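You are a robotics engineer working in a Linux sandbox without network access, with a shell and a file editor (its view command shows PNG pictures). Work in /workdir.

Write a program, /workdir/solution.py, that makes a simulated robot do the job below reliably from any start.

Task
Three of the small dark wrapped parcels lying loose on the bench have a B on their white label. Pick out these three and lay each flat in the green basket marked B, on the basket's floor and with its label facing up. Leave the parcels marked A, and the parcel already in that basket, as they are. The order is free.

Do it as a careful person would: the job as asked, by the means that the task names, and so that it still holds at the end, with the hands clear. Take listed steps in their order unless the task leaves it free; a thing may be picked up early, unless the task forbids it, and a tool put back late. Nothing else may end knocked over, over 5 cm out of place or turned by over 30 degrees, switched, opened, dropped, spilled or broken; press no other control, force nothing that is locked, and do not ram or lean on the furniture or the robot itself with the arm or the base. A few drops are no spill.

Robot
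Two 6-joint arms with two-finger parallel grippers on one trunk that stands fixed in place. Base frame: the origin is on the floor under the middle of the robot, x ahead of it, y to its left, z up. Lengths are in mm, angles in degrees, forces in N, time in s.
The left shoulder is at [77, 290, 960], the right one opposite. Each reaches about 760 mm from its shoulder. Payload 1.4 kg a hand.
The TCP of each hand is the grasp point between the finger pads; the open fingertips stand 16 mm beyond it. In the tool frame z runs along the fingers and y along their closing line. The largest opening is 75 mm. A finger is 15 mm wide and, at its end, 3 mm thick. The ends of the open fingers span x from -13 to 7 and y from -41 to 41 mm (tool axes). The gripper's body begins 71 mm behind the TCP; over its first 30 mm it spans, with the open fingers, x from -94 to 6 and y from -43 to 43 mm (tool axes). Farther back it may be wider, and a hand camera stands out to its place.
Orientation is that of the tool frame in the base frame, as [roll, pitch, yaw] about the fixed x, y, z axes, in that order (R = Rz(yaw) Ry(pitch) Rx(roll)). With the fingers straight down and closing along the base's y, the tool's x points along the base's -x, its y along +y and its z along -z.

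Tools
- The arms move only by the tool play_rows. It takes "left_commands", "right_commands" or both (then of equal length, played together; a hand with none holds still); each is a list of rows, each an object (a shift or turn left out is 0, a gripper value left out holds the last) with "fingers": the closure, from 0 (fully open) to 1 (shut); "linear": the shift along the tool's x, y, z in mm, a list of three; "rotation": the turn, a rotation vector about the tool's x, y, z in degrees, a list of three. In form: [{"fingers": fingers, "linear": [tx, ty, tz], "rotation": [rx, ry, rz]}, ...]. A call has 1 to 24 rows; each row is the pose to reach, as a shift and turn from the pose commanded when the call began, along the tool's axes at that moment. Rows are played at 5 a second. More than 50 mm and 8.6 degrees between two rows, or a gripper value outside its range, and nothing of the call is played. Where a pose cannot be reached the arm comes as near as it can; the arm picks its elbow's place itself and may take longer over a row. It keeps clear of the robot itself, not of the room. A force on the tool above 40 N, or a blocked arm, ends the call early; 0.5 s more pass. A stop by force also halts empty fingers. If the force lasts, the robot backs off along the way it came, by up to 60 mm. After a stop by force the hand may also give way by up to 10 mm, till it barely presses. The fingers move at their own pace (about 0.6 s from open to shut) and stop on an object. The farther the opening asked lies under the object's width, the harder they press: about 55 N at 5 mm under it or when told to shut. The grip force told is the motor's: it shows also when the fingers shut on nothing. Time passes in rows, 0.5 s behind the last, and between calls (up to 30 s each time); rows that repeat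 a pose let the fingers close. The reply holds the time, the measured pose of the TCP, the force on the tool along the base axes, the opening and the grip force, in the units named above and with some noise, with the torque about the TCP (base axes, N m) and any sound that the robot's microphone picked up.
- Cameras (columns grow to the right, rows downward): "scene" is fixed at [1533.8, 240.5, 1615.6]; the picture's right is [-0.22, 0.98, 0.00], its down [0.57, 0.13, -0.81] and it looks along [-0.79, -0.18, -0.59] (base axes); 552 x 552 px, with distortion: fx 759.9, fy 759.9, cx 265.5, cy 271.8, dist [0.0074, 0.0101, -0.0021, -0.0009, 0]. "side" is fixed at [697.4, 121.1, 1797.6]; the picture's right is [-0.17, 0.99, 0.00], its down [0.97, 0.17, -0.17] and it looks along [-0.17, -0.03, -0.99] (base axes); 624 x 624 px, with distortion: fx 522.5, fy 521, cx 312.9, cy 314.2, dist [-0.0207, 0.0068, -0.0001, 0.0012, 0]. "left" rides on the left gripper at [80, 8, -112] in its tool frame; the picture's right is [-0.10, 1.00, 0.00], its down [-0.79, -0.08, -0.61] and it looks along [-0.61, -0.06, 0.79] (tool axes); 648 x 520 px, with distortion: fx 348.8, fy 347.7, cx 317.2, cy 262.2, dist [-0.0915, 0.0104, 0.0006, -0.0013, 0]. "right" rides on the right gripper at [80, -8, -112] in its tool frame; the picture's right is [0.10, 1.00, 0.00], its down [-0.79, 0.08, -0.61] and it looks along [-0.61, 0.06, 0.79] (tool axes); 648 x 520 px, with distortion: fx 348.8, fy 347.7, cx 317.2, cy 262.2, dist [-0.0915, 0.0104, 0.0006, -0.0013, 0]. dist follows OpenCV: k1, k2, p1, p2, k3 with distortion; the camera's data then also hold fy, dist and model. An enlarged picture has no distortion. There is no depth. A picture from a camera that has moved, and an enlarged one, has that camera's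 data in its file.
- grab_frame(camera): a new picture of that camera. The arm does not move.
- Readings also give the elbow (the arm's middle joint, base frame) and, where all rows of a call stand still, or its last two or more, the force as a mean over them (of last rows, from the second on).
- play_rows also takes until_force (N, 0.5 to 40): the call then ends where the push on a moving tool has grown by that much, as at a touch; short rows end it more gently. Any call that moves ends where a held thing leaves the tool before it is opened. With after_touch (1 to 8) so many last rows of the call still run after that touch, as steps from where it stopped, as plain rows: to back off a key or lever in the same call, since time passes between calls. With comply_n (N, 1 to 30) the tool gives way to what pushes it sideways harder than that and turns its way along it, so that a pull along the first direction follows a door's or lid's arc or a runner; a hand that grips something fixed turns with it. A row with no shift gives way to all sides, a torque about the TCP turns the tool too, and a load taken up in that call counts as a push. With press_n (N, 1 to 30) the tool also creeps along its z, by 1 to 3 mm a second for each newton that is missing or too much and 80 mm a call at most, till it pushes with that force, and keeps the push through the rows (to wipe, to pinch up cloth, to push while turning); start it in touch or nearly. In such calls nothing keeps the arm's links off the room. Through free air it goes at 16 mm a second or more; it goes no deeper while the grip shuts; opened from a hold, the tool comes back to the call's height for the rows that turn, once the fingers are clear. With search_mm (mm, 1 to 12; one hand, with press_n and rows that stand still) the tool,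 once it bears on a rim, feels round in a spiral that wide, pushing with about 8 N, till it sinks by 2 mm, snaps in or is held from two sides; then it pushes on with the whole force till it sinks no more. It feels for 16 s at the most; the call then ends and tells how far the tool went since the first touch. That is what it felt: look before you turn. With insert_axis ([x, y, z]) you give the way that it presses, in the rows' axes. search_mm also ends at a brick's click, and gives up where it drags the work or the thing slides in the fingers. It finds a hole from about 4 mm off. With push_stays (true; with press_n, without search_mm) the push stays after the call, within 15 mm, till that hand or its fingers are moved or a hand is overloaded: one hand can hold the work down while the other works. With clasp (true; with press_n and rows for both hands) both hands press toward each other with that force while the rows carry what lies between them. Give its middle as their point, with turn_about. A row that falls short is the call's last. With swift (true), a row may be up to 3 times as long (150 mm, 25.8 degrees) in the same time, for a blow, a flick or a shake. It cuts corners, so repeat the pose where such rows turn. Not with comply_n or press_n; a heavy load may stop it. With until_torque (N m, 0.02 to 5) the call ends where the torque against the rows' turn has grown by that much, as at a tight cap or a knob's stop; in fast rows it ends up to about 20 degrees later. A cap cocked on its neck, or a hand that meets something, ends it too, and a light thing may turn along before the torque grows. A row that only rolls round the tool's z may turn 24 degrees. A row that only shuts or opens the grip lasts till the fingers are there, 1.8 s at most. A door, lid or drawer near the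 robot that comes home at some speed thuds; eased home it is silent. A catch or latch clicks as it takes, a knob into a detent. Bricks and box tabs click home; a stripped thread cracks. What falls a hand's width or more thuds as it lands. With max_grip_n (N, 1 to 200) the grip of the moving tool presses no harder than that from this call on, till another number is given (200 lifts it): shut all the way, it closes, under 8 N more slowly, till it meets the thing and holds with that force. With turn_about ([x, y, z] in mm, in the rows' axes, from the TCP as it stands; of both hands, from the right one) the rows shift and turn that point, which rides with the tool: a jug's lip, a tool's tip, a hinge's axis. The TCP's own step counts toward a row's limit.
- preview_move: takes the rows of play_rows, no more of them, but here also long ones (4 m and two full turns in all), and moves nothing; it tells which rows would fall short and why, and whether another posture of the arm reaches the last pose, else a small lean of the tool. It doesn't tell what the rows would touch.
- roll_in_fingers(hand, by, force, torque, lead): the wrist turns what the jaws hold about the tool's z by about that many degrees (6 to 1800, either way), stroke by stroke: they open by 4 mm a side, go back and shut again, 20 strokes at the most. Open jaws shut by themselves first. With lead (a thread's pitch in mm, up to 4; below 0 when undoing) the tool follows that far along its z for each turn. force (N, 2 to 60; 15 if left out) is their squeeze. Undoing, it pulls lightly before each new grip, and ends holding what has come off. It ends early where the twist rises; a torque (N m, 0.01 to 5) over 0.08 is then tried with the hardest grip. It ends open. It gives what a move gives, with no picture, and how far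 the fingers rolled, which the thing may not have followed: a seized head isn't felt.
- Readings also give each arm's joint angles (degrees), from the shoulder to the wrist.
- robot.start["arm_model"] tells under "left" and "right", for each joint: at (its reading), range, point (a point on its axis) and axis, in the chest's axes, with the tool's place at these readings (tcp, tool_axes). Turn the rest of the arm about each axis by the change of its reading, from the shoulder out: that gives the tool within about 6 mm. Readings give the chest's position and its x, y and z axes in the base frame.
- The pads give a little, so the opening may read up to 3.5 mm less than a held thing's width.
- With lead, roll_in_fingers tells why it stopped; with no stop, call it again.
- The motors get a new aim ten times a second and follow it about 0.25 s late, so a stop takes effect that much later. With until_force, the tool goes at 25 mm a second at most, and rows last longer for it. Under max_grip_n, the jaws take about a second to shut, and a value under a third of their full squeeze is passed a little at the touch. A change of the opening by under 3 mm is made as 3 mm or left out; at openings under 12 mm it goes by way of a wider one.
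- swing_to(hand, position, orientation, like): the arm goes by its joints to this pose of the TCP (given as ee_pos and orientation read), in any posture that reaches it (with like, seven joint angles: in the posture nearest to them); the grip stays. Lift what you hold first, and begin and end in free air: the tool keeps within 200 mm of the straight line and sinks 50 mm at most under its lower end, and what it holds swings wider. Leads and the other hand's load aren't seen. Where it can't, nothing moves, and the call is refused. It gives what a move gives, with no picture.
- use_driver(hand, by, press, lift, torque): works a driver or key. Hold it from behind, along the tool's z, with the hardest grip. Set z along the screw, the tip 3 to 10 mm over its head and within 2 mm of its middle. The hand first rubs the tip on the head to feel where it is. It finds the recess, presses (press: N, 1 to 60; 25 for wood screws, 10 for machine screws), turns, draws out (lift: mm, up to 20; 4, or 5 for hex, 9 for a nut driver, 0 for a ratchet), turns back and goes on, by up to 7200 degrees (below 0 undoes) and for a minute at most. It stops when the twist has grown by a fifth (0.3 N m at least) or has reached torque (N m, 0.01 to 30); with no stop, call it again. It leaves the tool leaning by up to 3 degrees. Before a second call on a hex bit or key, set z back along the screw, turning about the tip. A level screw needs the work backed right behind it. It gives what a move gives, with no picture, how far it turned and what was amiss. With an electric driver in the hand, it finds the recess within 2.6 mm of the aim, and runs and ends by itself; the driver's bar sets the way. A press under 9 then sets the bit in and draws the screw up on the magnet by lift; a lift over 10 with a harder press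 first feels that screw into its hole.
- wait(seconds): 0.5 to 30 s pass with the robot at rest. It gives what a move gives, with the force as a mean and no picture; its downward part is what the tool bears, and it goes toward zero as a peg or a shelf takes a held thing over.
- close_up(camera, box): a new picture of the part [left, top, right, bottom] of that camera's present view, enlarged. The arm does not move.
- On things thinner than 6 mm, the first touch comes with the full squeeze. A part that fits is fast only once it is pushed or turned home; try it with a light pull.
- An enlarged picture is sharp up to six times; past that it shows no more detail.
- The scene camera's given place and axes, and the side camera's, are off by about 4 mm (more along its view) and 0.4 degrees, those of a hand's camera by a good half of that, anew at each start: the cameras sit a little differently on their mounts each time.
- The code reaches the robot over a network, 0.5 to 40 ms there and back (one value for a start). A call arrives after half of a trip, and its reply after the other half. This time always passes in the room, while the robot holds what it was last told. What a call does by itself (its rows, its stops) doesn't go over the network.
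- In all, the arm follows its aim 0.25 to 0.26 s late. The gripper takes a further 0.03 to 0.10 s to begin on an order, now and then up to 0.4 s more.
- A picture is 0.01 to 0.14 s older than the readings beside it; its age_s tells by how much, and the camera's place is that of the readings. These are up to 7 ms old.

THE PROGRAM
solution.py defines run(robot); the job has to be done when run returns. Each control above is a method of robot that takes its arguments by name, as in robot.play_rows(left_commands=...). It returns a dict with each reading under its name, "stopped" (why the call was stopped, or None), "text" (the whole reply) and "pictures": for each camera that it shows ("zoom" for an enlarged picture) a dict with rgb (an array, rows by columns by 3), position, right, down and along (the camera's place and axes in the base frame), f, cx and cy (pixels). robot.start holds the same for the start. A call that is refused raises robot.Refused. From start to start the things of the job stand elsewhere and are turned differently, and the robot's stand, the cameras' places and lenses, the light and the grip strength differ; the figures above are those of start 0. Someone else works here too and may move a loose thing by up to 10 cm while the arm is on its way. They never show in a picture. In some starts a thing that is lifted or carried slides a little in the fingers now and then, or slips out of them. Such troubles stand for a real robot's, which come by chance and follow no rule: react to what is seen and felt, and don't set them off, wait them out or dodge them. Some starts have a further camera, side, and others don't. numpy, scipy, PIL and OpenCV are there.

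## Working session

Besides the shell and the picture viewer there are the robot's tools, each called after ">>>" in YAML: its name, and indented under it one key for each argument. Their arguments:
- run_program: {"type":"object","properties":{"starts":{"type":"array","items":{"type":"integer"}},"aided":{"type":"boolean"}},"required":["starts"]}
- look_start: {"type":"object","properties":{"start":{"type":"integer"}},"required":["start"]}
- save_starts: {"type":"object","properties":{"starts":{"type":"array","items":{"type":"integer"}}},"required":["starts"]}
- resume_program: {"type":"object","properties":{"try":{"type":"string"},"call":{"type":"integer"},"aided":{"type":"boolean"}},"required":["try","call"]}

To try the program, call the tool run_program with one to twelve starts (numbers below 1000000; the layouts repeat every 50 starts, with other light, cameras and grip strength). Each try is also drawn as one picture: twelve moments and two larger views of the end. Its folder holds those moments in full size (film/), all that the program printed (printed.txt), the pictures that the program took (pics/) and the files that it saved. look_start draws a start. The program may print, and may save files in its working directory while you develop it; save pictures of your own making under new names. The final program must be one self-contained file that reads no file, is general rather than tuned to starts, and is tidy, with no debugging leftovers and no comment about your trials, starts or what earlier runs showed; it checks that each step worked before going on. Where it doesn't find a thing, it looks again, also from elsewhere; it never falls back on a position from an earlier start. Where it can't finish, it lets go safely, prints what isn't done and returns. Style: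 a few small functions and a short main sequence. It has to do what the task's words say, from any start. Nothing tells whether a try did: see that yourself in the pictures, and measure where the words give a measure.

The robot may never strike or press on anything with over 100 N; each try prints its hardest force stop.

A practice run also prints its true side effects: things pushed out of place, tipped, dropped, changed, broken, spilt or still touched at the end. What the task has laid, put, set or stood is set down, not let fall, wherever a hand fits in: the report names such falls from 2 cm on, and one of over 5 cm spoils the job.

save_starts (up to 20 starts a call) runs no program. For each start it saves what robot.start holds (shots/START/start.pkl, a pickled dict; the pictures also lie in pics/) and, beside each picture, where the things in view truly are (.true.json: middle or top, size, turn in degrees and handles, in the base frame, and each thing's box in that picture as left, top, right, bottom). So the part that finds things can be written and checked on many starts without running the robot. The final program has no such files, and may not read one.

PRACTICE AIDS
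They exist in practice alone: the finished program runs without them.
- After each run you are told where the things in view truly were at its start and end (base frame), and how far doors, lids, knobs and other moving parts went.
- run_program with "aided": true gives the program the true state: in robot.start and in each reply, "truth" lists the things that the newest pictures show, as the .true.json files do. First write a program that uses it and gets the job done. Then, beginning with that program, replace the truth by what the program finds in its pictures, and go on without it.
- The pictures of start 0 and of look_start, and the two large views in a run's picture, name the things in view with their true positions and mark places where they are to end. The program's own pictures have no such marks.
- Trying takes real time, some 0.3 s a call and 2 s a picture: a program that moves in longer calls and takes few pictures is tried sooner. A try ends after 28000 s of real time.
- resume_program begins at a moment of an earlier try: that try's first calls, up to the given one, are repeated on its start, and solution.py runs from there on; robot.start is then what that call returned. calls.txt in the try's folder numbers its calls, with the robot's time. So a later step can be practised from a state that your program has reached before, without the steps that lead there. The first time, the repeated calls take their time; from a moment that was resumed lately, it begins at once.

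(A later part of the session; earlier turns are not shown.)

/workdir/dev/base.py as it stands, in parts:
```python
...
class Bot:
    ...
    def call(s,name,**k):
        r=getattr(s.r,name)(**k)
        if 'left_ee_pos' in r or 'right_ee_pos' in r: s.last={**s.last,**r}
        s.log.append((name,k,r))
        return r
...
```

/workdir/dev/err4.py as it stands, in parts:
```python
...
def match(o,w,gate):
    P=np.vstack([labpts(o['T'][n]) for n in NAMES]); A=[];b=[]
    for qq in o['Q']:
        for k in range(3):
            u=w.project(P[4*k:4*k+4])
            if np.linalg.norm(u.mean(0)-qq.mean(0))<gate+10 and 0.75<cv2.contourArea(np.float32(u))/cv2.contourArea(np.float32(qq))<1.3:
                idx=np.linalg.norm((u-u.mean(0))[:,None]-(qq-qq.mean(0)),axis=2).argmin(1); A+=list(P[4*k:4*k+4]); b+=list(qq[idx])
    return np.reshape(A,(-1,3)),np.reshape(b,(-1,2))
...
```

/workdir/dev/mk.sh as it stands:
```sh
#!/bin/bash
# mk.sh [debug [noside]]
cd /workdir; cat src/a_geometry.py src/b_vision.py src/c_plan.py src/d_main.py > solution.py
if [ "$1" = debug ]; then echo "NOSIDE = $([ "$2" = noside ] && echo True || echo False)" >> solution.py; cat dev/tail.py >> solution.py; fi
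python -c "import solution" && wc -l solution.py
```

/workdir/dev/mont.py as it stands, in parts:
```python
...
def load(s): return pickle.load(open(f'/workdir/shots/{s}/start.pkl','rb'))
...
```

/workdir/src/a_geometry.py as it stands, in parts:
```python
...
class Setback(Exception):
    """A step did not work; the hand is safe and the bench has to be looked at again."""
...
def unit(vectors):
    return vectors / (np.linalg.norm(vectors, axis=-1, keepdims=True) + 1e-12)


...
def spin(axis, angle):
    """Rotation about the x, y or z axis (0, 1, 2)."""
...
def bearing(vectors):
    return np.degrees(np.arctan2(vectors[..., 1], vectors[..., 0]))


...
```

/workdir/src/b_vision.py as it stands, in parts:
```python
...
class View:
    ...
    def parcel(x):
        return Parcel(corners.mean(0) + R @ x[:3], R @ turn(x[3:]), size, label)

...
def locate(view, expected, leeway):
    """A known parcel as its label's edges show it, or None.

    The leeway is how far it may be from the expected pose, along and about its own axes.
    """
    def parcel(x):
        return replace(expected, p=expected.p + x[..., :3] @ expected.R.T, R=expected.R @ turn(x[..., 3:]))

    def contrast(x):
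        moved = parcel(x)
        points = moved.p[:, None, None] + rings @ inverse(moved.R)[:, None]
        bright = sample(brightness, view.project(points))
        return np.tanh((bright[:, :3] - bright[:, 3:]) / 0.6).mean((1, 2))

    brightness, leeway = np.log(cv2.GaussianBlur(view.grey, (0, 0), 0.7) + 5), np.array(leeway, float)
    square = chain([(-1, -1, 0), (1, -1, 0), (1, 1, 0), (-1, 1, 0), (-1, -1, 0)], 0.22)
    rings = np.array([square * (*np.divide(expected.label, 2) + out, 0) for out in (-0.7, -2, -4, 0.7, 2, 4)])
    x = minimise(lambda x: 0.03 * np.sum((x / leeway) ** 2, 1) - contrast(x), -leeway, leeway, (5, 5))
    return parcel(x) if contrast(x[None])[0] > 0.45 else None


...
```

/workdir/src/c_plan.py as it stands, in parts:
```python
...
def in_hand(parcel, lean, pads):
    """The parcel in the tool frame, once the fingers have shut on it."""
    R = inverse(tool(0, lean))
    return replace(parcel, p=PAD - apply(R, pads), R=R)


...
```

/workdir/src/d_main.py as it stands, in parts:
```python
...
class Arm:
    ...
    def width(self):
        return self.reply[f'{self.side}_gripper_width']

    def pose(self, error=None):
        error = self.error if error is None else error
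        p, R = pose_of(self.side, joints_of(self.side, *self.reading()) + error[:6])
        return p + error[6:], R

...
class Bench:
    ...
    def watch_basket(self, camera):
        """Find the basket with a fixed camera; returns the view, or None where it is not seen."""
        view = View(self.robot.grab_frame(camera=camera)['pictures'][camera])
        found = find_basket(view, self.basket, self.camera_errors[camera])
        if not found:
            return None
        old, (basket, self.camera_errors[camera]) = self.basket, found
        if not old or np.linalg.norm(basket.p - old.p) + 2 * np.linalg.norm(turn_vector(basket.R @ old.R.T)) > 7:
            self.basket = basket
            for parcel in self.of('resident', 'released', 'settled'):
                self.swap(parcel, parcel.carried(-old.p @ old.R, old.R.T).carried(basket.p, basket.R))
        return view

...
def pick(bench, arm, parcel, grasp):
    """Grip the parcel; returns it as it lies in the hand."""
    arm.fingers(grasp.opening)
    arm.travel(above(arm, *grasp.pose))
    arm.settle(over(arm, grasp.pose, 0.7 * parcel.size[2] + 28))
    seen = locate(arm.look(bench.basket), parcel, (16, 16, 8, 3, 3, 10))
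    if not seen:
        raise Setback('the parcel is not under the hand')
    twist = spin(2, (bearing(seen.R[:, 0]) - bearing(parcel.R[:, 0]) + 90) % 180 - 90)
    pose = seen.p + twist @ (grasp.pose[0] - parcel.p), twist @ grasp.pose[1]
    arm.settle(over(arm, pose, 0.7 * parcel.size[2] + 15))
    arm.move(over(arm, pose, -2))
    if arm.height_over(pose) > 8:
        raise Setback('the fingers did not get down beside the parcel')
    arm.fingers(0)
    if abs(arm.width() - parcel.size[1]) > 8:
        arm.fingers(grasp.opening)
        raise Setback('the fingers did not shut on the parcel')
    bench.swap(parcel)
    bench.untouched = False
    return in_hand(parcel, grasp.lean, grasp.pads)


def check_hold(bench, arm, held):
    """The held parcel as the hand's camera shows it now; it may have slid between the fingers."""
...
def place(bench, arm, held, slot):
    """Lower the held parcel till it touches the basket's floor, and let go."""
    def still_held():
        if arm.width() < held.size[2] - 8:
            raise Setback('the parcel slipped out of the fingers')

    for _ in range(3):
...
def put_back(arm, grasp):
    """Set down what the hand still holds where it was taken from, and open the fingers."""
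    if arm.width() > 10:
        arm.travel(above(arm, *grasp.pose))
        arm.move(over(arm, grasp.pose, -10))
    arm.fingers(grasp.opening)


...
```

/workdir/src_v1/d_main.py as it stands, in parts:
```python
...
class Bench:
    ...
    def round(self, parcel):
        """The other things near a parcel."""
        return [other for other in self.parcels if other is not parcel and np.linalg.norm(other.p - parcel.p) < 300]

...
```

View /workdir/dev/v1.png

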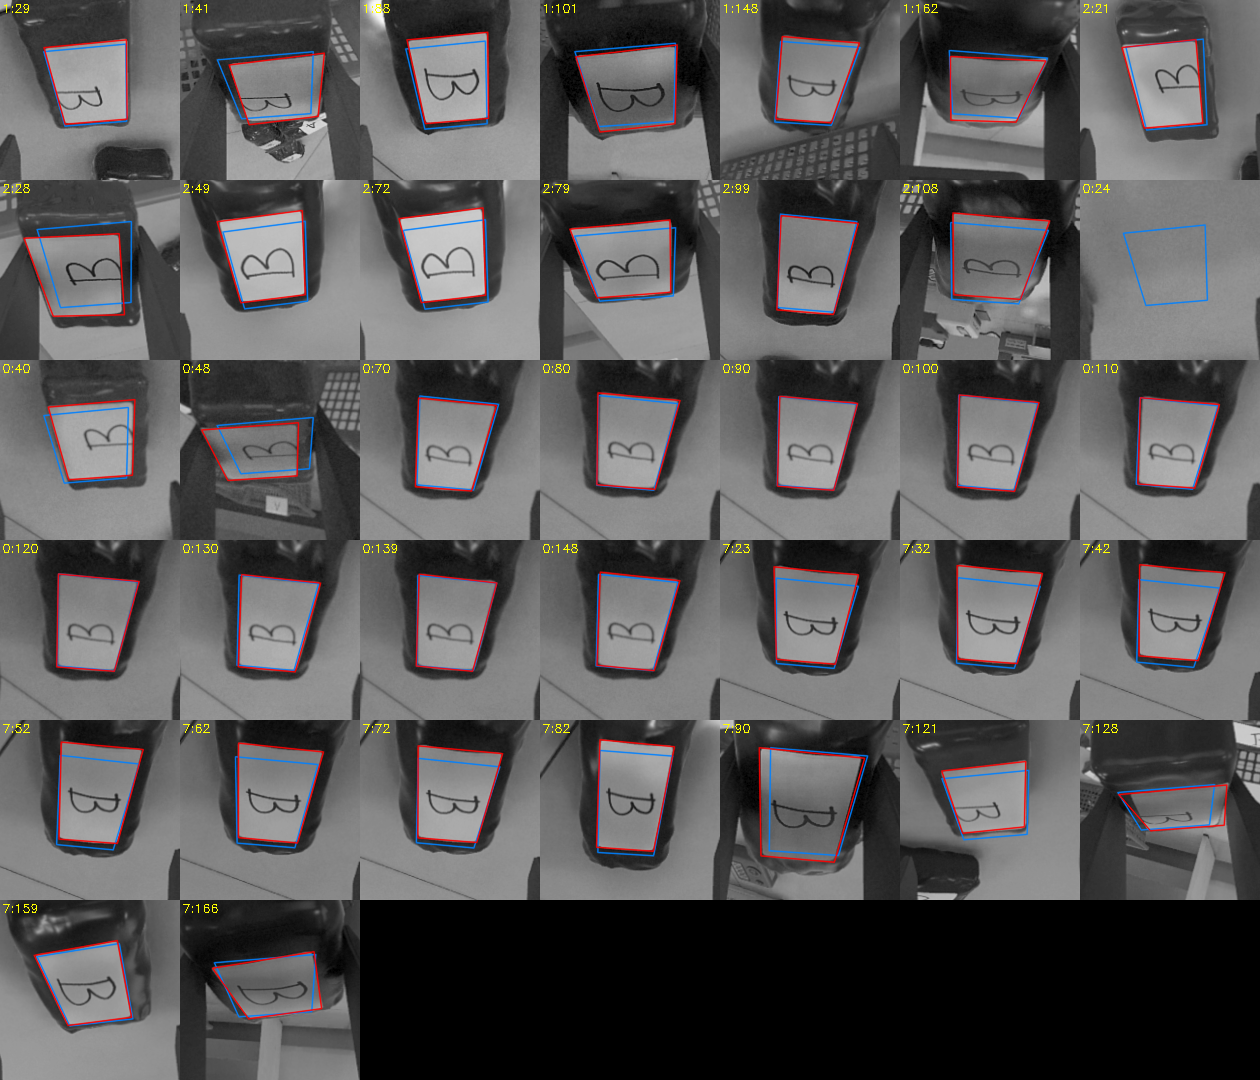

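```bash
cd /workdir && python - <<'E'
b=open('src/b_vision.py').read()
b=b.replace("""    return parcel(x) if contrast(x[None])[0] > 0.45 else None
""","""    grazing = unit(view.p - expected.p) @ expected.R[:, 2] < 0.33
    return None if grazing or contrast(x[None])[0] < 0.45 else parcel(x)
""")
open('src/b_vision.py','w').write(b)
d=open('src/d_main.py').read()
d=d.replace('''    def pose(self, error=None):''','''    def holding(self):
        return self.width() > 15 and self.reply[f'{self.side}_finger_force'] > 4

    def pose(self, error=None):''')
d=d.replace('''    def still_held():
        if arm.width() < held.size[2] - 8:
            raise Setback('the parcel slipped out of the fingers')
''','''    def still_held():
        if not arm.holding():
            raise Setback('the parcel slipped out of the fingers')
''')
d=d.replace("    if arm.width() > 10:\n","    if arm.holding():\n")
d=d.replace('''    return in_hand(parcel, grasp.lean, grasp.pads)


def check_hold''','''    return between_pads(seen, *arm.pose())


def between_pads(parcel, p, R):
    """The parcel in the tool frame, as the shut fingers of a hand at that pose centre and align it."""
    return replace(parcel, p=(parcel.p - p) @ R * (1, 0, 1), R=spin(1, bearing((parcel.R[:, 2] @ R)[[2, 0]])))


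def check_hold''')
d=d.replace('''    if not found:
        return held
    normal, middle = found.R[:, 2] @ R, (found.p - p) @ R
    return replace(held, p=middle * (1, 0, 1), R=spin(1, bearing(normal[[2, 0]])))
''','''    return between_pads(found, p, R) if found else held
''')
open('src/d_main.py','w').write(d)
E
dev/mk.sh debug
```

```text
1084 solution.py
```

>>> run_program:
  starts: [0,3,4,5,6,8,9,10,11,12]
  aided: true

```text
start 0: the program ran to its end; ended at 197 s after 125 calls; force stops 0; side effects: none; picture: runs/009_start0/film.png
truly, at the start (base frame, mm): 8 by 4 by 2 cm boxed parcel middle [511.0, 343.0, 762.0], turned 163.0 degrees; basket middle [640.0, -20.0, 800.0], turned -90.0 degrees; 9 by 6 by 3 cm bundled parcel middle [696.0, 297.0, 767.0], turned -115.0 degrees; 11 by 5 by 4 cm bundled parcel middle [480.0, -337.0, 771.0], turned 144.0 degrees
truly, at the end (base frame, mm): 8 by 4 by 2 cm boxed parcel middle [564.0, 19.0, 765.0], turned 179.0 degrees; basket middle [640.0, -19.0, 800.0], turned -90.0 degrees; 9 by 6 by 3 cm bundled parcel middle [560.0, -83.0, 770.0], turned 176.0 degrees; 11 by 5 by 4 cm bundled parcel middle [640.0, -58.0, 775.0], turned -97.0 degrees; unsealed soft mailer middle [570.0, 568.0, 765.0], turned -90.0 degrees
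truly, parts that move: parcel counter add key slides from 0 (shut) to 2 (open) mm: -0 at the start, -0 to -0 on the way, -0 at the end; parcel counter clear key slides from 0 (shut) to 2 (open) mm: -0 at the start, -0 to -0 on the way, -0 at the end; label printer print key slides from 0 (shut) to 2 (open) mm: -0 at the start, -0 to -0 on the way, -0 at the end; label printer power key slides from 0 (shut) to 2 (open) mm: -0 at the start, -0 to -0 on the way, -0 at the end; label printer lid turns from 0 (shut) to 105 (open) degrees: -0 at the start, -0 to -0 on the way, -0 at the end; top pedestal drawer slides from 0 (shut) to 455 (open) mm: 0 at the start, 0 to 0 on the way, 0 at the end; parcel scale tare button slides from 0 (shut) to 2 (open) mm: -0 at the start, -0 to -0 on the way, -0 at the end
Trying again: the parcel is not under the hand.
Trying again: a parcel is not where it was.
All parcels lie in the basket.

start 3: the program ran to its end; ended at 199 s after 124 calls; force stops 0; side effects: none; picture: runs/009_start3/film.png
truly, at the start (base frame, mm): 8 by 4 by 2 cm boxed parcel middle [498.0, 396.0, 762.0], turned 91.0 degrees; basket middle [640.0, 30.0, 800.0], turned -90.0 degrees; 9 by 6 by 3 cm bundled parcel middle [695.0, 233.0, 767.0], turned 84.0 degrees; 11 by 5 by 4 cm bundled parcel middle [537.0, -229.0, 771.0], turned -115.0 degrees
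truly, at the end (base frame, mm): 8 by 4 by 2 cm boxed parcel middle [631.0, 78.0, 765.0], turned -93.0 degrees; basket middle [640.0, 30.0, 800.0], turned -90.0 degrees; 9 by 6 by 3 cm bundled parcel middle [552.0, 73.0, 770.0], turned 177.0 degrees; 11 by 5 by 4 cm bundled parcel middle [569.0, -13.0, 775.0], turned 178.0 degrees; unsealed soft mailer middle [570.0, 618.0, 765.0], turned -90.0 degrees
truly, parts that move: parcel counter add key slides from 0 (shut) to 2 (open) mm: -0 at the start, -0 to -0 on the way, -0 at the end; parcel counter clear key slides from 0 (shut) to 2 (open) mm: -0 at the start, -0 to -0 on the way, -0 at the end; top pedestal drawer slides from 0 (shut) to 455 (open) mm: 0 at the start, 0 to 0 on the way, 0 at the end; label printer print key slides from 0 (shut) to 2 (open) mm: -0 at the start, -0 to -0 on the way, -0 at the end; label printer power key slides from 0 (shut) to 2 (open) mm: -0 at the start, -0 to -0 on the way, -0 at the end; parcel scale tare button slides from 0 (shut) to 2 (open) mm: -0 at the start, -0 to -0 on the way, -0 at the end
Trying again: a parcel is not where it was.
All parcels lie in the basket.

start 4: the program ran to its end; ended at 202 s after 143 calls; force stops 0; side effects: none; picture: runs/009_start4/film.png
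truly, at the start (base frame, mm): 8 by 4 by 2 cm boxed parcel middle [454.0, 366.0, 762.0], turned 95.0 degrees; basket middle [640.0, 30.0, 800.0], turned -90.0 degrees; 9 by 6 by 3 cm bundled parcel middle [596.0, 258.0, 767.0], turned -154.0 degrees; 11 by 5 by 4 cm bundled parcel middle [487.0, -190.0, 771.0], turned 76.0 degrees; unsealed soft mailer middle [570.0, 618.0, 765.0], turned -90.0 degrees
truly, at the end (base frame, mm): 8 by 4 by 2 cm boxed parcel middle [560.0, 84.0, 765.0], turned -10.0 degrees; basket middle [640.0, 30.0, 800.0], turned -90.0 degrees; 9 by 6 by 3 cm bundled parcel middle [555.0, 14.0, 770.0], turned 159.0 degrees; 11 by 5 by 4 cm bundled parcel middle [638.0, 13.0, 775.0], turned 86.0 degrees; unsealed soft mailer middle [570.0, 618.0, 765.0], turned -90.0 degrees
truly, parts that move: parcel counter add key slides from 0 (shut) to 2 (open) mm: -0 at the start, -0 to -0 on the way, -0 at the end; parcel counter clear key slides from 0 (shut) to 2 (open) mm: -0 at the start, -0 to -0 on the way, -0 at the end; label printer print key slides from 0 (shut) to 2 (open) mm: -0 at the start, -0 to -0 on the way, -0 at the end; top pedestal drawer slides from 0 (shut) to 455 (open) mm: 0 at the start, 0 to 0 on the way, 0 at the end
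Trying again: the left hand was stopped.
Trying again: the parcel is not under the hand.
Trying again: a parcel is not where it was.
All parcels lie in the basket.

start 5: the program ran to its end; ended at 291 s after 192 calls; force stops 0; side effects: inbound parcel tipped; inbound parcel was dropped, not set down; 11 by 5 by 4 cm bundled parcel was let fall 7 cm into its place; picture: runs/009_start5/film.png
truly, at the start (base frame, mm): 8 by 4 by 2 cm boxed parcel middle [368.0, 265.0, 762.0], turned 82.0 degrees; basket middle [540.0, -70.0, 800.0], turned -90.0 degrees; 9 by 6 by 3 cm bundled parcel middle [652.0, 173.0, 767.0], turned -15.0 degrees; 11 by 5 by 4 cm bundled parcel middle [490.0, -362.0, 771.0], turned 45.0 degrees; 13 by 7 by 5 cm bundled parcel middle [625.0, -34.0, 778.0], turned -90.0 degrees; 10 by 3 by 7 cm boxed parcel middle [665.0, -363.0, 783.0], turned -160.0 degrees
truly, at the end (base frame, mm): 8 by 4 by 2 cm boxed parcel middle [452.0, -34.0, 765.0], turned 82.0 degrees; basket middle [540.0, -70.0, 800.0], turned -90.0 degrees; 9 by 6 by 3 cm bundled parcel middle [474.0, -130.0, 770.0], turned -5.0 degrees; 11 by 5 by 4 cm bundled parcel middle [427.0, -370.0, 770.0], turned 50.0 degrees; unsealed soft mailer middle [470.0, 518.0, 765.0], turned -90.0 degrees; 13 by 6 by 4 cm bundled parcel middle [626.0, -491.0, 772.0], turned -62.0 degrees
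truly, parts that move: parcel counter add key slides from 0 (shut) to 2 (open) mm: -0 at the start, -0 to -0 on the way, -0 at the end; parcel counter clear key slides from 0 (shut) to 2 (open) mm: -0 at the start, -0 to -0 on the way, -0 at the end; parcel scale tare button slides from 0 (shut) to 2 (open) mm: -0 at the start, -0 to -0 on the way, -0 at the end; label printer lid turns from 0 (shut) to 105 (open) degrees: -0 at the start, -0 to -0 on the way, -0 at the end; label printer print key slides from 0 (shut) to 2 (open) mm: -0 at the start, -0 to -0 on the way, -0 at the end; bag sealer time dial turns from -60 (shut) to 60 (open) degrees: -60 at the start, -60 to -60 on the way, -60 at the end
Trying again: the parcel is not under the hand.
Trying again: a parcel is not where it was.
Trying again: the left hand was stopped.
Trying again: the left hand was stopped.
Trying again: the right hand was stopped.
Not done: 1 parcels are not seen to lie flat in the basket.

start 6: the program ran to its end; ended at 154 s after 103 calls; force stops 0; side effects: none; picture: runs/009_start6/film.png
truly, at the start (base frame, mm): 8 by 4 by 2 cm boxed parcel middle [378.0, 280.0, 762.0], turned 73.0 degrees; basket middle [540.0, 30.0, 800.0], turned -90.0 degrees; 9 by 6 by 3 cm bundled parcel middle [575.0, 377.0, 767.0], turned -150.0 degrees; 11 by 5 by 4 cm bundled parcel middle [445.0, -267.0, 771.0], turned 25.0 degrees; 13 by 7 by 5 cm bundled parcel middle [625.0, 66.0, 778.0], turned -90.0 degrees; unsealed soft mailer middle [470.0, 618.0, 765.0], turned -90.0 degrees; parcel counter add key middle [699.0, 424.0, 781.0], slid to -0.0 (shut 0.0, open 2.0)
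truly, at the end (base frame, mm): 8 by 4 by 2 cm boxed parcel middle [460.0, -20.0, 765.0], turned -96.0 degrees; basket middle [540.0, 30.0, 800.0], turned -90.0 degrees; 9 by 6 by 3 cm bundled parcel middle [484.0, 67.0, 770.0], turned 74.0 degrees; 11 by 5 by 4 cm bundled parcel middle [546.0, -4.0, 775.0], turned 87.0 degrees; unsealed soft mailer middle [470.0, 618.0, 765.0], turned -90.0 degrees; 13 by 6 by 4 cm bundled parcel middle [626.0, -391.0, 772.0], turned -62.0 degrees
truly, parts that move: parcel counter add key slides from 0 (shut) to 2 (open) mm: -0 at the start, -0 to -0 on the way, -0 at the end; parcel counter clear key slides from 0 (shut) to 2 (open) mm: -0 at the start, -0 to -0 on the way, -0 at the end; label printer print key slides from 0 (shut) to 2 (open) mm: -0 at the start, -0 to -0 on the way, -0 at the end; label printer power key slides from 0 (shut) to 2 (open) mm: -0 at the start, -0 to -0 on the way, -0 at the end; label printer lid turns from 0 (shut) to 105 (open) degrees: -0 at the start, -0 to -0 on the way, -0 at the end; parcel scale tare button slides from 0 (shut) to 2 (open) mm: -0 at the start, -0 to -0 on the way, -0 at the end
All parcels lie in the basket.

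start 8: the program ran to its end; ended at 144 s after 97 calls; force stops 0; side effects: none; picture: runs/009_start8/film.png
truly, at the start (base frame, mm): 8 by 4 by 2 cm boxed parcel middle [445.0, 236.0, 762.0], turned -3.0 degrees; basket middle [640.0, -70.0, 800.0], turned -90.0 degrees; 9 by 6 by 3 cm bundled parcel middle [585.0, 173.0, 767.0], turned -177.0 degrees; 11 by 5 by 4 cm bundled parcel middle [555.0, -409.0, 771.0], turned 121.0 degrees
truly, at the end (base frame, mm): 8 by 4 by 2 cm boxed parcel middle [543.0, -71.0, 765.0], turned -21.0 degrees; basket middle [640.0, -70.0, 800.0], turned -90.0 degrees; 9 by 6 by 3 cm bundled parcel middle [610.0, -32.0, 770.0], turned 103.0 degrees; 11 by 5 by 4 cm bundled parcel middle [589.0, -138.0, 775.0], turned -175.0 degrees; unsealed soft mailer middle [570.0, 518.0, 765.0], turned -90.0 degrees
truly, parts that move: parcel counter add key slides from 0 (shut) to 2 (open) mm: -0 at the start, -0 to -0 on the way, -0 at the end; parcel counter clear key slides from 0 (shut) to 2 (open) mm: -0 at the start, -0 to -0 on the way, -0 at the end; label printer print key slides from 0 (shut) to 2 (open) mm: -0 at the start, -0 to -0 on the way, -0 at the end
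All parcels lie in the basket.

start 9: the program ran to its end; ended at 187 s after 109 calls; force stops 0; side effects: none; picture: runs/009_start9/film.png
truly, at the start (base frame, mm): 8 by 4 by 2 cm boxed parcel middle [535.0, 309.0, 762.0], turned 107.0 degrees; basket middle [640.0, -20.0, 800.0], turned -90.0 degrees; 9 by 6 by 3 cm bundled parcel middle [695.0, 207.0, 767.0], turned -85.0 degrees; 11 by 5 by 4 cm bundled parcel middle [570.0, -357.0, 771.0], turned 87.0 degrees; unsealed soft mailer middle [570.0, 568.0, 765.0], turned -90.0 degrees
truly, at the end (base frame, mm): 8 by 4 by 2 cm boxed parcel middle [560.0, 8.0, 765.0], turned 174.0 degrees; basket middle [640.0, -20.0, 800.0], turned -90.0 degrees; 9 by 6 by 3 cm bundled parcel middle [645.0, 7.0, 770.0], turned -65.0 degrees; 11 by 5 by 4 cm bundled parcel middle [563.0, -81.0, 775.0], turned 177.0 degrees; unsealed soft mailer middle [570.0, 568.0, 765.0], turned -90.0 degrees
truly, parts that move: parcel counter add key slides from 0 (shut) to 2 (open) mm: -0 at the start, -0 to -0 on the way, -0 at the end; parcel counter clear key slides from 0 (shut) to 2 (open) mm: -0 at the start, -0 to -0 on the way, -0 at the end; label printer print key slides from 0 (shut) to 2 (open) mm: -0 at the start, -0 to -0 on the way, -0 at the end; label printer power key slides from 0 (shut) to 2 (open) mm: -0 at the start, -0 to -0 on the way, -0 at the end; top pedestal drawer slides from 0 (shut) to 455 (open) mm: 0 at the start, 0 to 0 on the way, 0 at the end; parcel scale tare button slides from 0 (shut) to 2 (open) mm: -0 at the start, -0 to -0 on the way, -0 at the end; label printer lid turns from 0 (shut) to 105 (open) degrees: -0 at the start, -0 to -0 on the way, -0 at the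 end
All parcels lie in the basket.

start 10: the program ran to its end; ended at 174 s after 109 calls; force stops 0; side effects: none; picture: runs/009_start10/film.png
truly, at the start (base frame, mm): 8 by 4 by 2 cm boxed parcel middle [489.0, 180.0, 762.0], turned 160.0 degrees; basket middle [640.0, -70.0, 800.0], turned -90.0 degrees; 9 by 6 by 3 cm bundled parcel middle [750.0, 173.0, 767.0], turned 127.0 degrees; 11 by 5 by 4 cm bundled parcel middle [619.0, -316.0, 771.0], turned -127.0 degrees; unsealed soft mailer middle [570.0, 518.0, 765.0], turned -90.0 degrees
truly, at the end (base frame, mm): 8 by 4 by 2 cm boxed parcel middle [550.0, -34.0, 765.0], turned 171.0 degrees; basket middle [640.0, -70.0, 800.0], turned -90.0 degrees; 9 by 6 by 3 cm bundled parcel middle [549.0, -130.0, 770.0], turned 175.0 degrees; 11 by 5 by 4 cm bundled parcel middle [640.0, -107.0, 775.0], turned -97.0 degrees; unsealed soft mailer middle [570.0, 518.0, 765.0], turned -90.0 degrees
truly, parts that move: parcel counter add key slides from 0 (shut) to 2 (open) mm: -0 at the start, -0 to -0 on the way, -0 at the end; parcel counter clear key slides from 0 (shut) to 2 (open) mm: -0 at the start, -0 to -0 on the way, -0 at the end; label printer print key slides from 0 (shut) to 2 (open) mm: -0 at the start, -0 to -0 on the way, -0 at the end; parcel scale tare button slides from 0 (shut) to 2 (open) mm: -0 at the start, -0 to -0 on the way, -0 at the end; label printer lid turns from 0 (shut) to 105 (open) degrees: -0 at the start, -0 to -0 on the way, -0 at the end; label printer power key slides from 0 (shut) to 2 (open) mm: -0 at the start, -0 to -0 on the way, -0 at the end
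All parcels lie in the basket.

start 11: the program ran to its end; ended at 270 s after 189 calls; force stops 0; side effects: none; picture: runs/009_start11/film.png
truly, at the start (base frame, mm): 8 by 4 by 2 cm boxed parcel middle [527.0, 122.0, 762.0], turned -96.0 degrees; basket middle [640.0, -70.0, 800.0], turned -90.0 degrees; 9 by 6 by 3 cm bundled parcel middle [628.0, 281.0, 767.0], turned 107.0 degrees; 11 by 5 by 4 cm bundled parcel middle [521.0, -291.0, 771.0], turned 90.0 degrees; unsealed soft mailer middle [570.0, 518.0, 765.0], turned -90.0 degrees
truly, at the end (base frame, mm): 8 by 4 by 2 cm boxed parcel middle [548.0, -128.0, 765.0], turned -5.0 degrees; basket middle [640.0, -70.0, 800.0], turned -90.0 degrees; 9 by 6 by 3 cm bundled parcel middle [561.0, -46.0, 770.0], turned 173.0 degrees; 11 by 5 by 4 cm bundled parcel middle [648.0, -113.0, 775.0], turned -42.0 degrees; unsealed soft mailer middle [570.0, 518.0, 765.0], turned -90.0 degrees
truly, parts that move: parcel counter add key slides from 0 (shut) to 2 (open) mm: -0 at the start, -0 to -0 on the way, -0 at the end; parcel counter clear key slides from 0 (shut) to 2 (open) mm: -0 at the start, -0 to -0 on the way, -0 at the end; label printer print key slides from 0 (shut) to 2 (open) mm: -0 at the start, -0 to -0 on the way, -0 at the end; label printer power key slides from 0 (shut) to 2 (open) mm: -0 at the start, -0 to -0 on the way, -0 at the end; label printer lid turns from 0 (shut) to 105 (open) degrees: -0 at the start, -0 to -0 on the way, -0 at the end
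Trying again: the right hand was stopped.
Trying again: the right hand was stopped.
Trying again: the right hand was stopped.
Trying again: the right hand was stopped.
All parcels lie in the basket.

start 12: the program ran to its end; ended at 144 s after 91 calls; force stops 0; side effects: none; picture: runs/009_start12/film.png
truly, at the start (base frame, mm): 8 by 4 by 2 cm boxed parcel middle [447.0, 296.0, 762.0], turned 70.0 degrees; basket middle [540.0, 30.0, 800.0], turned -90.0 degrees; 9 by 6 by 3 cm bundled parcel middle [508.0, 395.0, 767.0], turned -4.0 degrees; 11 by 5 by 4 cm bundled parcel middle [349.0, -238.0, 771.0], turned 75.0 degrees; unsealed soft mailer middle [470.0, 618.0, 765.0], turned -90.0 degrees; 13 by 7 by 5 cm bundled parcel middle [625.0, 66.0, 778.0], turned -90.0 degrees
truly, at the end (base frame, mm): 8 by 4 by 2 cm boxed parcel middle [450.0, 74.0, 765.0], turned -89.0 degrees; basket middle [540.0, 30.0, 800.0], turned -90.0 degrees; 9 by 6 by 3 cm bundled parcel middle [533.0, 75.0, 770.0], turned -91.0 degrees; 11 by 5 by 4 cm bundled parcel middle [463.0, -11.0, 775.0], turned 11.0 degrees; unsealed soft mailer middle [470.0, 618.0, 765.0], turned -90.0 degrees; 13 by 6 by 4 cm bundled parcel middle [626.0, -391.0, 772.0], turned -62.0 degrees
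truly, parts that move: parcel counter add key slides from 0 (shut) to 2 (open) mm: -0 at the start, -0 to -0 on the way, -0 at the end; parcel counter clear key slides from 0 (shut) to 2 (open) mm: -0 at the start, -0 to -0 on the way, -0 at the end; label printer print key slides from 0 (shut) to 2 (open) mm: -0 at the start, -0 to -0 on the way, -0 at the end; top pedestal drawer slides from 0 (shut) to 455 (open) mm: 0 at the start, 0 to 0 on the way, 0 at the end; label printer lid turns from 0 (shut) to 105 (open) degrees: -0 at the start, -0 to -0 on the way, -0 at the end
All parcels lie in the basket.
```

```bash
cd /workdir
cat > dev/slips.py <<'E'
import sys,pickle,glob,numpy as np
np.set_printoptions(suppress=True,precision=0,linewidth=200)
def tr(r): return {t['name'][:2]:t for t in r.get('truth',[])[::-1] if t['name'] in('8 by 4 by 2 cm boxed parcel','9 by 6 by 3 cm bundled parcel','11 by 5 by 4 cm bundled parcel') and (t['centre'][0]<780)}
for run in sys.argv[1:]:
    S,L=pickle.load(open(run+'/log.pkl','rb')); shut=None; prevw=None
    for i,(n,k,r) in enumerate(L):
        if n!='play_rows': continue
        h='left' if 'left_commands' in k else 'right'; rows=k[h+'_commands']
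        if rows[0].get('fingers')==1: shut=(r['time'],np.array(r[h+'_ee_pos']),r[h+'_gripper_width'],r[h+'_finger_force'])
        if r['stopped']:
            w=shut[2]; key='8 ' if w<47 else '11' if w<53 else '9 '
            t=tr(L[min(i+1,len(L)-1)][2]).get(key) or tr(r).get(key) or {}
            print(run[5:],i+1,h[0],key,'w',w,'F',shut[3],'dt %.1f'%(r['time']-shut[0]),'from',shut[1],'d',np.array(r[h+'_ee_pos'])-shut[1],r['stopped'][11:50],'->',t.get('centre'),t.get('yaw'),t.get('tilt'),[l for l in r['text'].split('\n') if 'sound' in l or 'thud' in l])
E
python dev/slips.py runs/008_* runs/009_*
```

```text
008_start2 54 l 9  w 56.5 F 18.1 dt 3.9 from [498. 337. 771.] d [ -2.  -0. 134.] row 6 (left hand): the held thing left  -> [461.0, 355.0, 767.0] 131.0 0 []
009_start11 86 r 11 w 50.0 F 21.8 dt 3.9 from [ 524. -306.  777.] d [ -0.  -1. 112.] row 5 (right hand): the held thing left -> [557.0, -321.0, 771.0] 62.0 0 []
009_start11 108 r 11 w 50.0 F 22.1 dt 2.5 from [ 558. -332.  779.] d [ 0. -1. 35.] row 1 (right hand): the held thing left -> [558.0, -327.0, 771.0] 63.0 0 []
009_start11 129 r 11 w 50.0 F 19.0 dt 4.4 from [ 558. -338.  776.] d [ -4.  -0. 104.] row 5 (right hand): the held thing left -> [565.0, -329.0, 771.0] 43.0 0 []
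009_start11 151 r 11 w 50.0 F 21.0 dt 2.4 from [ 559. -340.  783.] d [-5.  1. 28.] row 7 (right hand): the held thing left -> [557.0, -329.0, 771.0] 44.0 0 []
009_start4 61 l 9  w 56.3 F 21.1 dt 2.7 from [588. 258. 770.] d [-3.  0. 29.] row 1 (left hand): the held thing left  -> [579.0, 257.0, 767.0] -165.0 0 []
009_start5 48 l 8  w 42.2 F 17.6 dt 3.5 from [442. 214. 771.] d [-0.  1. 39.] row 1 (left hand): the held thing left  -> [438.0, 205.0, 762.0] 113.0 0 []
009_start5 74 l 8  w 42.6 F 18.0 dt 3.1 from [429. 218. 765.] d [-4.  0. 38.] row 1 (left hand): the held thing left  -> [423.0, 205.0, 762.0] 120.0 0 []
009_start5 158 r 11 w 50.2 F 18.3 dt 5.0 from [ 491. -367.  770.] d [ -2.   0. 138.] row 6 (right hand): the held thing left -> [427.0, -370.0, 770.0] 50.0 169 []
```

```bash
cd /workdir && sed -E 's/ +/ /g' runs/009_start11/log.txt | awk '($1>=74 && $1<=88) || ($1>=100 && $1<=109) || ($1>=165 && $1<=182)' | grep -v 'note\|survey\|handle_next' | sed -E 's/ ba\[[^]]*\]y-?[0-9]+t[0-9]+//; s/ (8|9) \[[^]]*\]y-?[0-9]+t[0-9]+//g' | cut -c1-150; python dev/pv.py 4 crop $(grep ' locate ' runs/009_start11/log.txt | awk '{print "009_start11:"$1}' | tail -8)
```

```text
 74 112 look right d[-0.7 -0.4 -0.1] err[-0.7 -0. 0.8 0.5 -0.7 1.2 -5. -2.8 0.1] agree (123, 165) 
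 74 112 plan_layout cost 2.8 grasp 1.0 [ 508.2 -303.6 776.8] [90.1 30. 0. ] open 75.0 slot [ 8.4 -41.3 -47.1 33.5 12.7] 
 75 114 . r 3 0.0 [423.9, -288.7, 927.0] F [-4.5, 0.6, -0.2] w 74.9 0.1 
 76 118 . r 14 [-93.4 -14.3 18.5] [520.7, -297.7, 924.4] F [-7.8, 2.0, -0.5] w 74.9 0.0 
 77 120 . r 6 [39.9 25.9 72.8] [524.5, -299.0, 837.9] F [-9.3, 2.3, 0.4] w 74.9 0.2 
 78 120 . r 1 [-0.8 4.2 0.7] [522.7, -297.5, 836.2] F [5.8, -0.9, -0.5] w 74.9 0.0 
 79 121 . r 1 [-0.1 2.3 -1.3] [519.4, -298.4, 834.0] F [3.2, 0.1, 0.2] w 74.9 0.0 
 80 121 look right d[-0.5 -0.3 0.4] err[-0.7 -0.1 0.9 0.6 -0.9 1.3 -4.3 -3.1 0.5] agree (125, 166) 
 80 121 locate <loose 109 [ 511.3 -301.9 792. ] y89 t0> 
 81 122 . r 2 [11.8 -1.4 9.1] [520.5, -302.0, 825.9] F [-4.8, 2.1, 0.2] w 74.9 0.0 
 82 123 . r 1 [ 3. -3. 1.3] [524.2, -304.3, 822.9] F [-5.2, 0.5, -0.3] w 74.9 0.0 
 83 125 . r 7 [22.6 5.6 41. ] [524.3, -305.1, 777.6] F [-3.7, -0.1, 0.6] w 74.9 0.0 
 84 127 . r 3 1.0 [524.5, -305.6, 777.4] F [-4.1, -0.3, 0.7] w 50.0 21.8 
 84 127 pick 11[523.0, -291.0, 771.0]y90t0 11[788.0, -425.0, 779.0]y-143t18 11[832.0, -464.0, 763.0]y-133t0 [19s]
 85 129 . r 6 [-18.6 -1.7 -37.1] [521.7, -307.5, 804.3] F [1.8, -0.1, -2.1] w 50.0 21.9 
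 86 131 . r 6 [-50.9 -11.1 -92.1] [524.3, -306.3, 889.3] F [-4.1, 1.4, -0.6] w 22.8 0.1 stopped in row 5 (right hand): the held thing left the tool; t
 86 131 !! place the right hand was stopped 11[557.0, -321.0, 771.0]y62t0 11[788.0, -425.0, 779.0]y-143t18 11[832.0, -464.0, 763.0]y-133t0
 87 133 . r 3 0.0 [524.1, -306.3, 889.5] F [-1.0, 0.6, -0.8] w 74.9 0.0 
 88 134 . r 6 [-16.8 -0.7 -30.8] [514.9, -306.1, 915.4] F [3.6, 0.3, -2.2] w 74.9 0.0 
 100 151 . r 6 [32.4 13. 77.1] [556.0, -326.3, 842.6] F [-9.2, 1.5, 1.2] w 74.9 0.2 
 101 152 . r 1 [2.8 3.6 2.6] [553.2, -326.0, 837.2] F [3.5, -0.6, 1.8] w 74.9 0.0 
 102 152 look right d[-0.6 -0.4 -0. ] err[-0.7 -0.1 0.9 0.6 -0.9 1.5 -4.1 -4. 1.1] agree (71, 131) 
 102 152 locate <loose 109 [ 545.6 -331.6 791.7] y62 t1> 
 103 153 . r 1 [ 8.4 -3.1 11.8] [553.3, -329.3, 822.8] F [-7.7, 0.9, 1.0] w 74.9 0.0 
 104 153 . r 1 [ 0.6 -2.2 -2.5] [555.2, -332.3, 824.3] F [-9.7, 1.6, -0.6] w 74.9 0.1 
 105 155 . r 7 [16.4 3.4 43.8] [555.5, -332.4, 779.4] F [-5.1, -0.2, 2.2] w 74.9 0.0 
 106 158 . r 3 1.0 [557.5, -332.5, 779.3] F [0.0, 0.3, 1.2] w 50.0 22.1 
 106 158 pick 11[560.0, -323.0, 771.0]y62t0 11[788.0, -425.0, 779.0]y-143t18 11[832.0, -464.0, 763.0]y-133t0 [17s]
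 107 159 . r 6 [-14.1 -3.8 -38.8] [555.8, -333.5, 805.9] F [3.3, 0.3, -2.0] w 50.4 0.0 
 108 160 . r 6 [-36.8 -6.8 -97. ] [557.8, -333.2, 814.1] F [-0.2, 0.1, 0.1] w 31.1 0.0 stopped in row 1 (right hand): the held thing left the tool; th
 108 160 !! place the right hand was stopped 11[558.0, -327.0, 771.0]y63t0 11[788.0, -425.0, 779.0]y-143t18 11[832.0, -464.0, 763.0]y-133t0
 109 162 . r 3 0.0 [557.5, -332.5, 814.3] F [-5.6, 0.5, 0.7] w 74.5 0.0 
 165 238 . r 6 [32.8 7.7 80.1] [552.4, -330.8, 840.0] F [2.5, 0.2, 2.7] w 74.9 0.1 
 166 238 . r 1 [2.7 0.6 1. ] [550.9, -332.3, 837.9] F [0.7, 1.0, 1.8] w 74.9 0.0 
 167 238 look right d[ 1.2 2.7 -2. ] err[ 0. -0.1 1.2 0.6 -1.4 1.9 1.5 -10.6 -1.1] agree (138, 223) 
 167 238 locate <loose 109 [ 548.3 -337.7 789. ] y43 t1> 
 168 239 . r 1 [ 8.4 -4.2 10. ] [550.1, -338.8, 824.2] F [-4.0, 1.0, 1.9] w 74.9 0.1 
 169 240 . r 1 [-1.6 -0.6 -1.3] [550.0, -338.4, 824.3] F [-4.6, 0.6, 0.1] w 74.9 0.0 
 170 241 . r 1 [-1.3 -1. -1.3] [551.6, -338.7, 824.9] F [-5.1, 0.5, 0.6] w 74.9 0.1 
 171 243 . r 7 [16.3 2.7 43.8] [550.3, -338.3, 779.2] F [-7.3, 1.6, 2.7] w 74.9 0.1 
 172 245 . r 3 1.0 [552.6, -337.5, 779.8] F [1.8, -1.0, 2.1] w 50.0 18.4 
 172 245 pick 11[558.0, -330.0, 771.0]y44t0 11[788.0, -425.0, 779.0]y-143t18 11[832.0, -464.0, 763.0]y-133t0 [16s]
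 173 247 . r 6 [-15. -1.5 -38.1] [548.1, -337.1, 804.6] F [5.1, -1.2, -3.0] w 50.0 18.7 
 174 248 . r 6 [-37.6 -5.7 -99.9] [547.1, -337.0, 909.4] F [1.4, 0.2, -3.6] w 50.0 18.8 
 175 252 . r 14 [-188.4 106.5 45.7] [610.8, -127.6, 943.6] F [-2.8, -1.5, 0.1] w 49.7 21.2 
 176 252 look right d[0. 0. 0.] err[ 0. -0.1 1.2 0.6 -1.4 1.9 1.5 -10.6 -1.1] agree (97, 282) 
 176 252 locate <loose 109 [ 610.8 -142.2 938.5] y-44 t20> 
 176 252 check_hold was [-10.9 -0. -12.2] -160 now [-9.4 -0. 0.8] -153 
 177 253 . r 1 [ 6. -2.2 10.5] [613.2, -126.7, 935.5] F [3.5, -0.5, 1.2] w 49.7 20.7 
 178 254 . r 3 [11.8 -5.9 13.9] [611.4, -126.3, 913.5] F [-10.8, -5.1, -3.5] w 49.7 21.0 
 179 255 . r 1 [-0.8 1.8 -2.5] [612.2, -125.7, 910.6] F [4.7, 1.0, 0.7] w 49.7 21.0 
 180 256 . r 4 [29.7 -2.6 48.6] [620.1, -116.2, 860.4] F [-6.9, -4.1, -1.5] w 49.7 21.5 
 181 257 . r 1 [-0.5 2.1 -0.1] [623.8, -114.7, 862.4] F [-7.3, -4.3, -0.7] w 49.7 20.5 
 182 258 . r 1 [ 1.5 -1.9 -0.2] [621.3, -115.5, 854.9] F [5.6, 2.1, 0.5] w 49.7 20.7 
```

View /workdir/dev/v1.png

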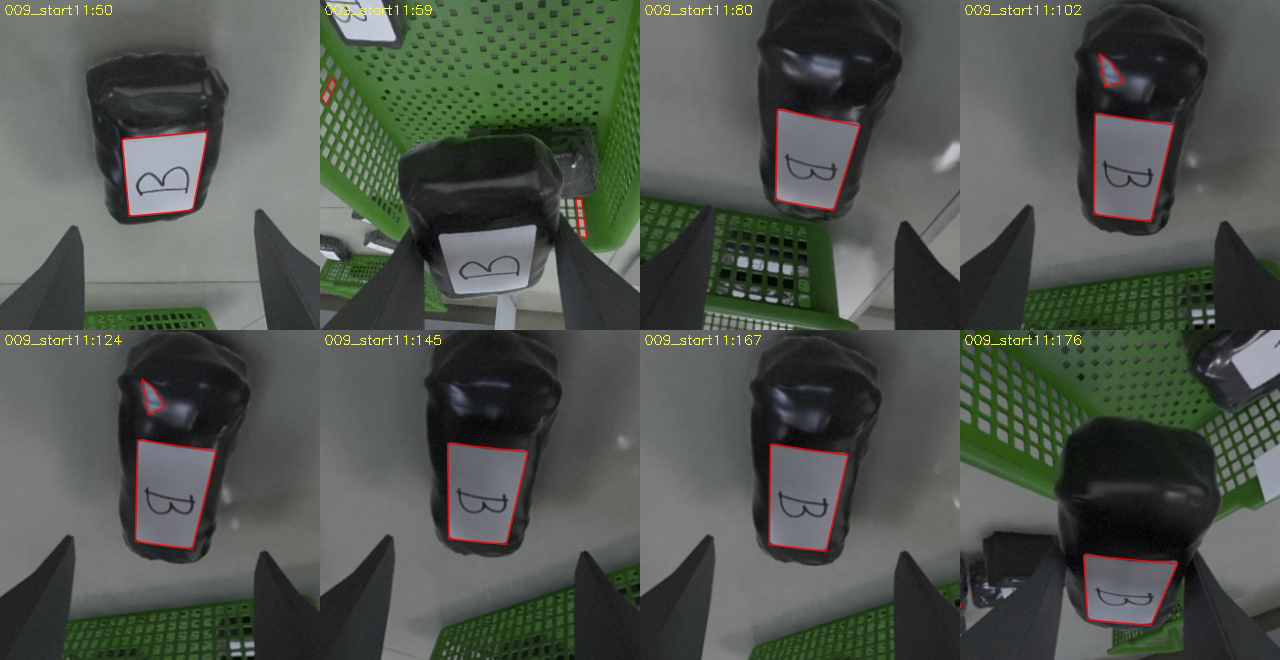

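```bash
cd /workdir
cat > dev/stat.py <<'E'
import sys,re,numpy as np
np.set_printoptions(suppress=True,precision=0,linewidth=200,sign=' ')
num=lambda s:np.array([float(x) for x in re.findall(r'-?\d+\.?\d*',s)])
K={78:'8 ',86:'9 ',109:'11'}; E=[]; rej=tot=0
for run in sys.argv[1:]:
    T=open(run+'/log.txt').read().split('\n'); out=[]
    for i,l in enumerate(T):
        if ' survey B' in l: B=num(l.split('B[')[1].split(']')[0]); last=l
        if 'plan_layout' in l: cost=num(l.split('cost')[1])[0]
        if ' look ' in l and 'agree' in l:
            a=num(l.split('agree')[1].split(')')[0]); ok=len(a)>1 and a[0]>max(35,.35*a[1]); lastlook=(ok,a); tot+=1; rej+=not ok
        if re.match(r' *\d+ +\d+ place ',l):
            m=re.search(r'<released (\d+) \[([^]]*)\] y(-?\d+)',l); p=num(m[2]); k=K[int(m[1])]
            t=re.search(re.escape(k)+r'\[([^]]*)\]y(-?\d+)t(\d+)',l.split('>')[1]); b=re.search(r'ba\[([^]]*)\]',l)
            if t and b:
                e=(num(t[1])[:2]-num(b[1])[:2])-(p[:2]-B); dy=(float(t[2])-float(m[3])+90)%180-90; E.append(np.r_[e,dy])
                out.append(f'{m[1]} c{cost} e{e} {dy:.0f}deg t{t[3]}'+('' if lastlook[0] else f' REJ{lastlook[1]}'))
    print(run[5:],' | '.join(out))
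E=np.array(E); print('rms',np.sqrt((E**2).mean(0)).round(1).tolist(),'mean',E.mean(0).round(1).tolist(),'looks rejected',rej,'of',tot)
E
python dev/stat.py runs/009_*
```

```text
009_start0 78 c4.3 e[ 12. -12.] 0deg t0 | 109 c5.0 e[ 9.  5.] 0deg t0 REJ[  58.  253.] | 86 c2.2 e[ 5. -8.] -1deg t0
009_start10 78 c8.1 e[-1.  0.] 2deg t0 | 109 c5.9 e[ 2.  1.] 1deg t0 | 86 c3.8 e[-7. -3.] -3deg t0
009_start11 78 c7.9 e[ -2. -10.] 2deg t0 | 86 c4.4 e[ 2. -1.] -3deg t0 | 109 c3.2 e[ 1. -1.] 2deg t0 REJ[  97.  282.]
009_start12 78 c2.2 e[ 3.  4.] -1deg t0 | 86 c1.6 e[ 4. -5.] 0deg t0 | 109 c0.5 e[-10.   5.] -1deg t0
009_start3 78 c2.5 e[-0. -0.] 0deg t0 | 109 c1.3 e[-1.  0.] 0deg t0 | 86 c1.3 e[-5. -7.] 0deg t0
009_start4 78 c6.1 e[ 1.  0.] 0deg t0 | 86 c7.5 e[-3. -2.] -1deg t0 | 109 c5.9 e[-12.  18.] 0deg t0
009_start5 78 c3.2 e[ -2. -11.] 0deg t0 | 86 c2.9 e[14. -8.] 0deg t0
009_start6 78 c2.0 e[-2. -2.] -1deg t0 | 86 c1.8 e[ 1. -5.] -2deg t0 | 109 c1.5 e[ 9.  6.] 1deg t0
009_start8 78 c10.3 e[ 2. -9.] -3deg t0 | 86 c8.7 e[-1. -8.] 0deg t0 | 109 c3.7 e[-4. -1.] -2deg t0
009_start9 78 c4.5 e[ 8. -5.] 1deg t0 | 109 c5.4 e[-5.  3.] -2deg t0 | 86 c10.4 e[ 5. -7.] -3deg t0 REJ[  84.  293.]
rms [5.9, 6.6, 1.5] mean [0.8, -2.1, -0.5] looks rejected 14 of 188
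```

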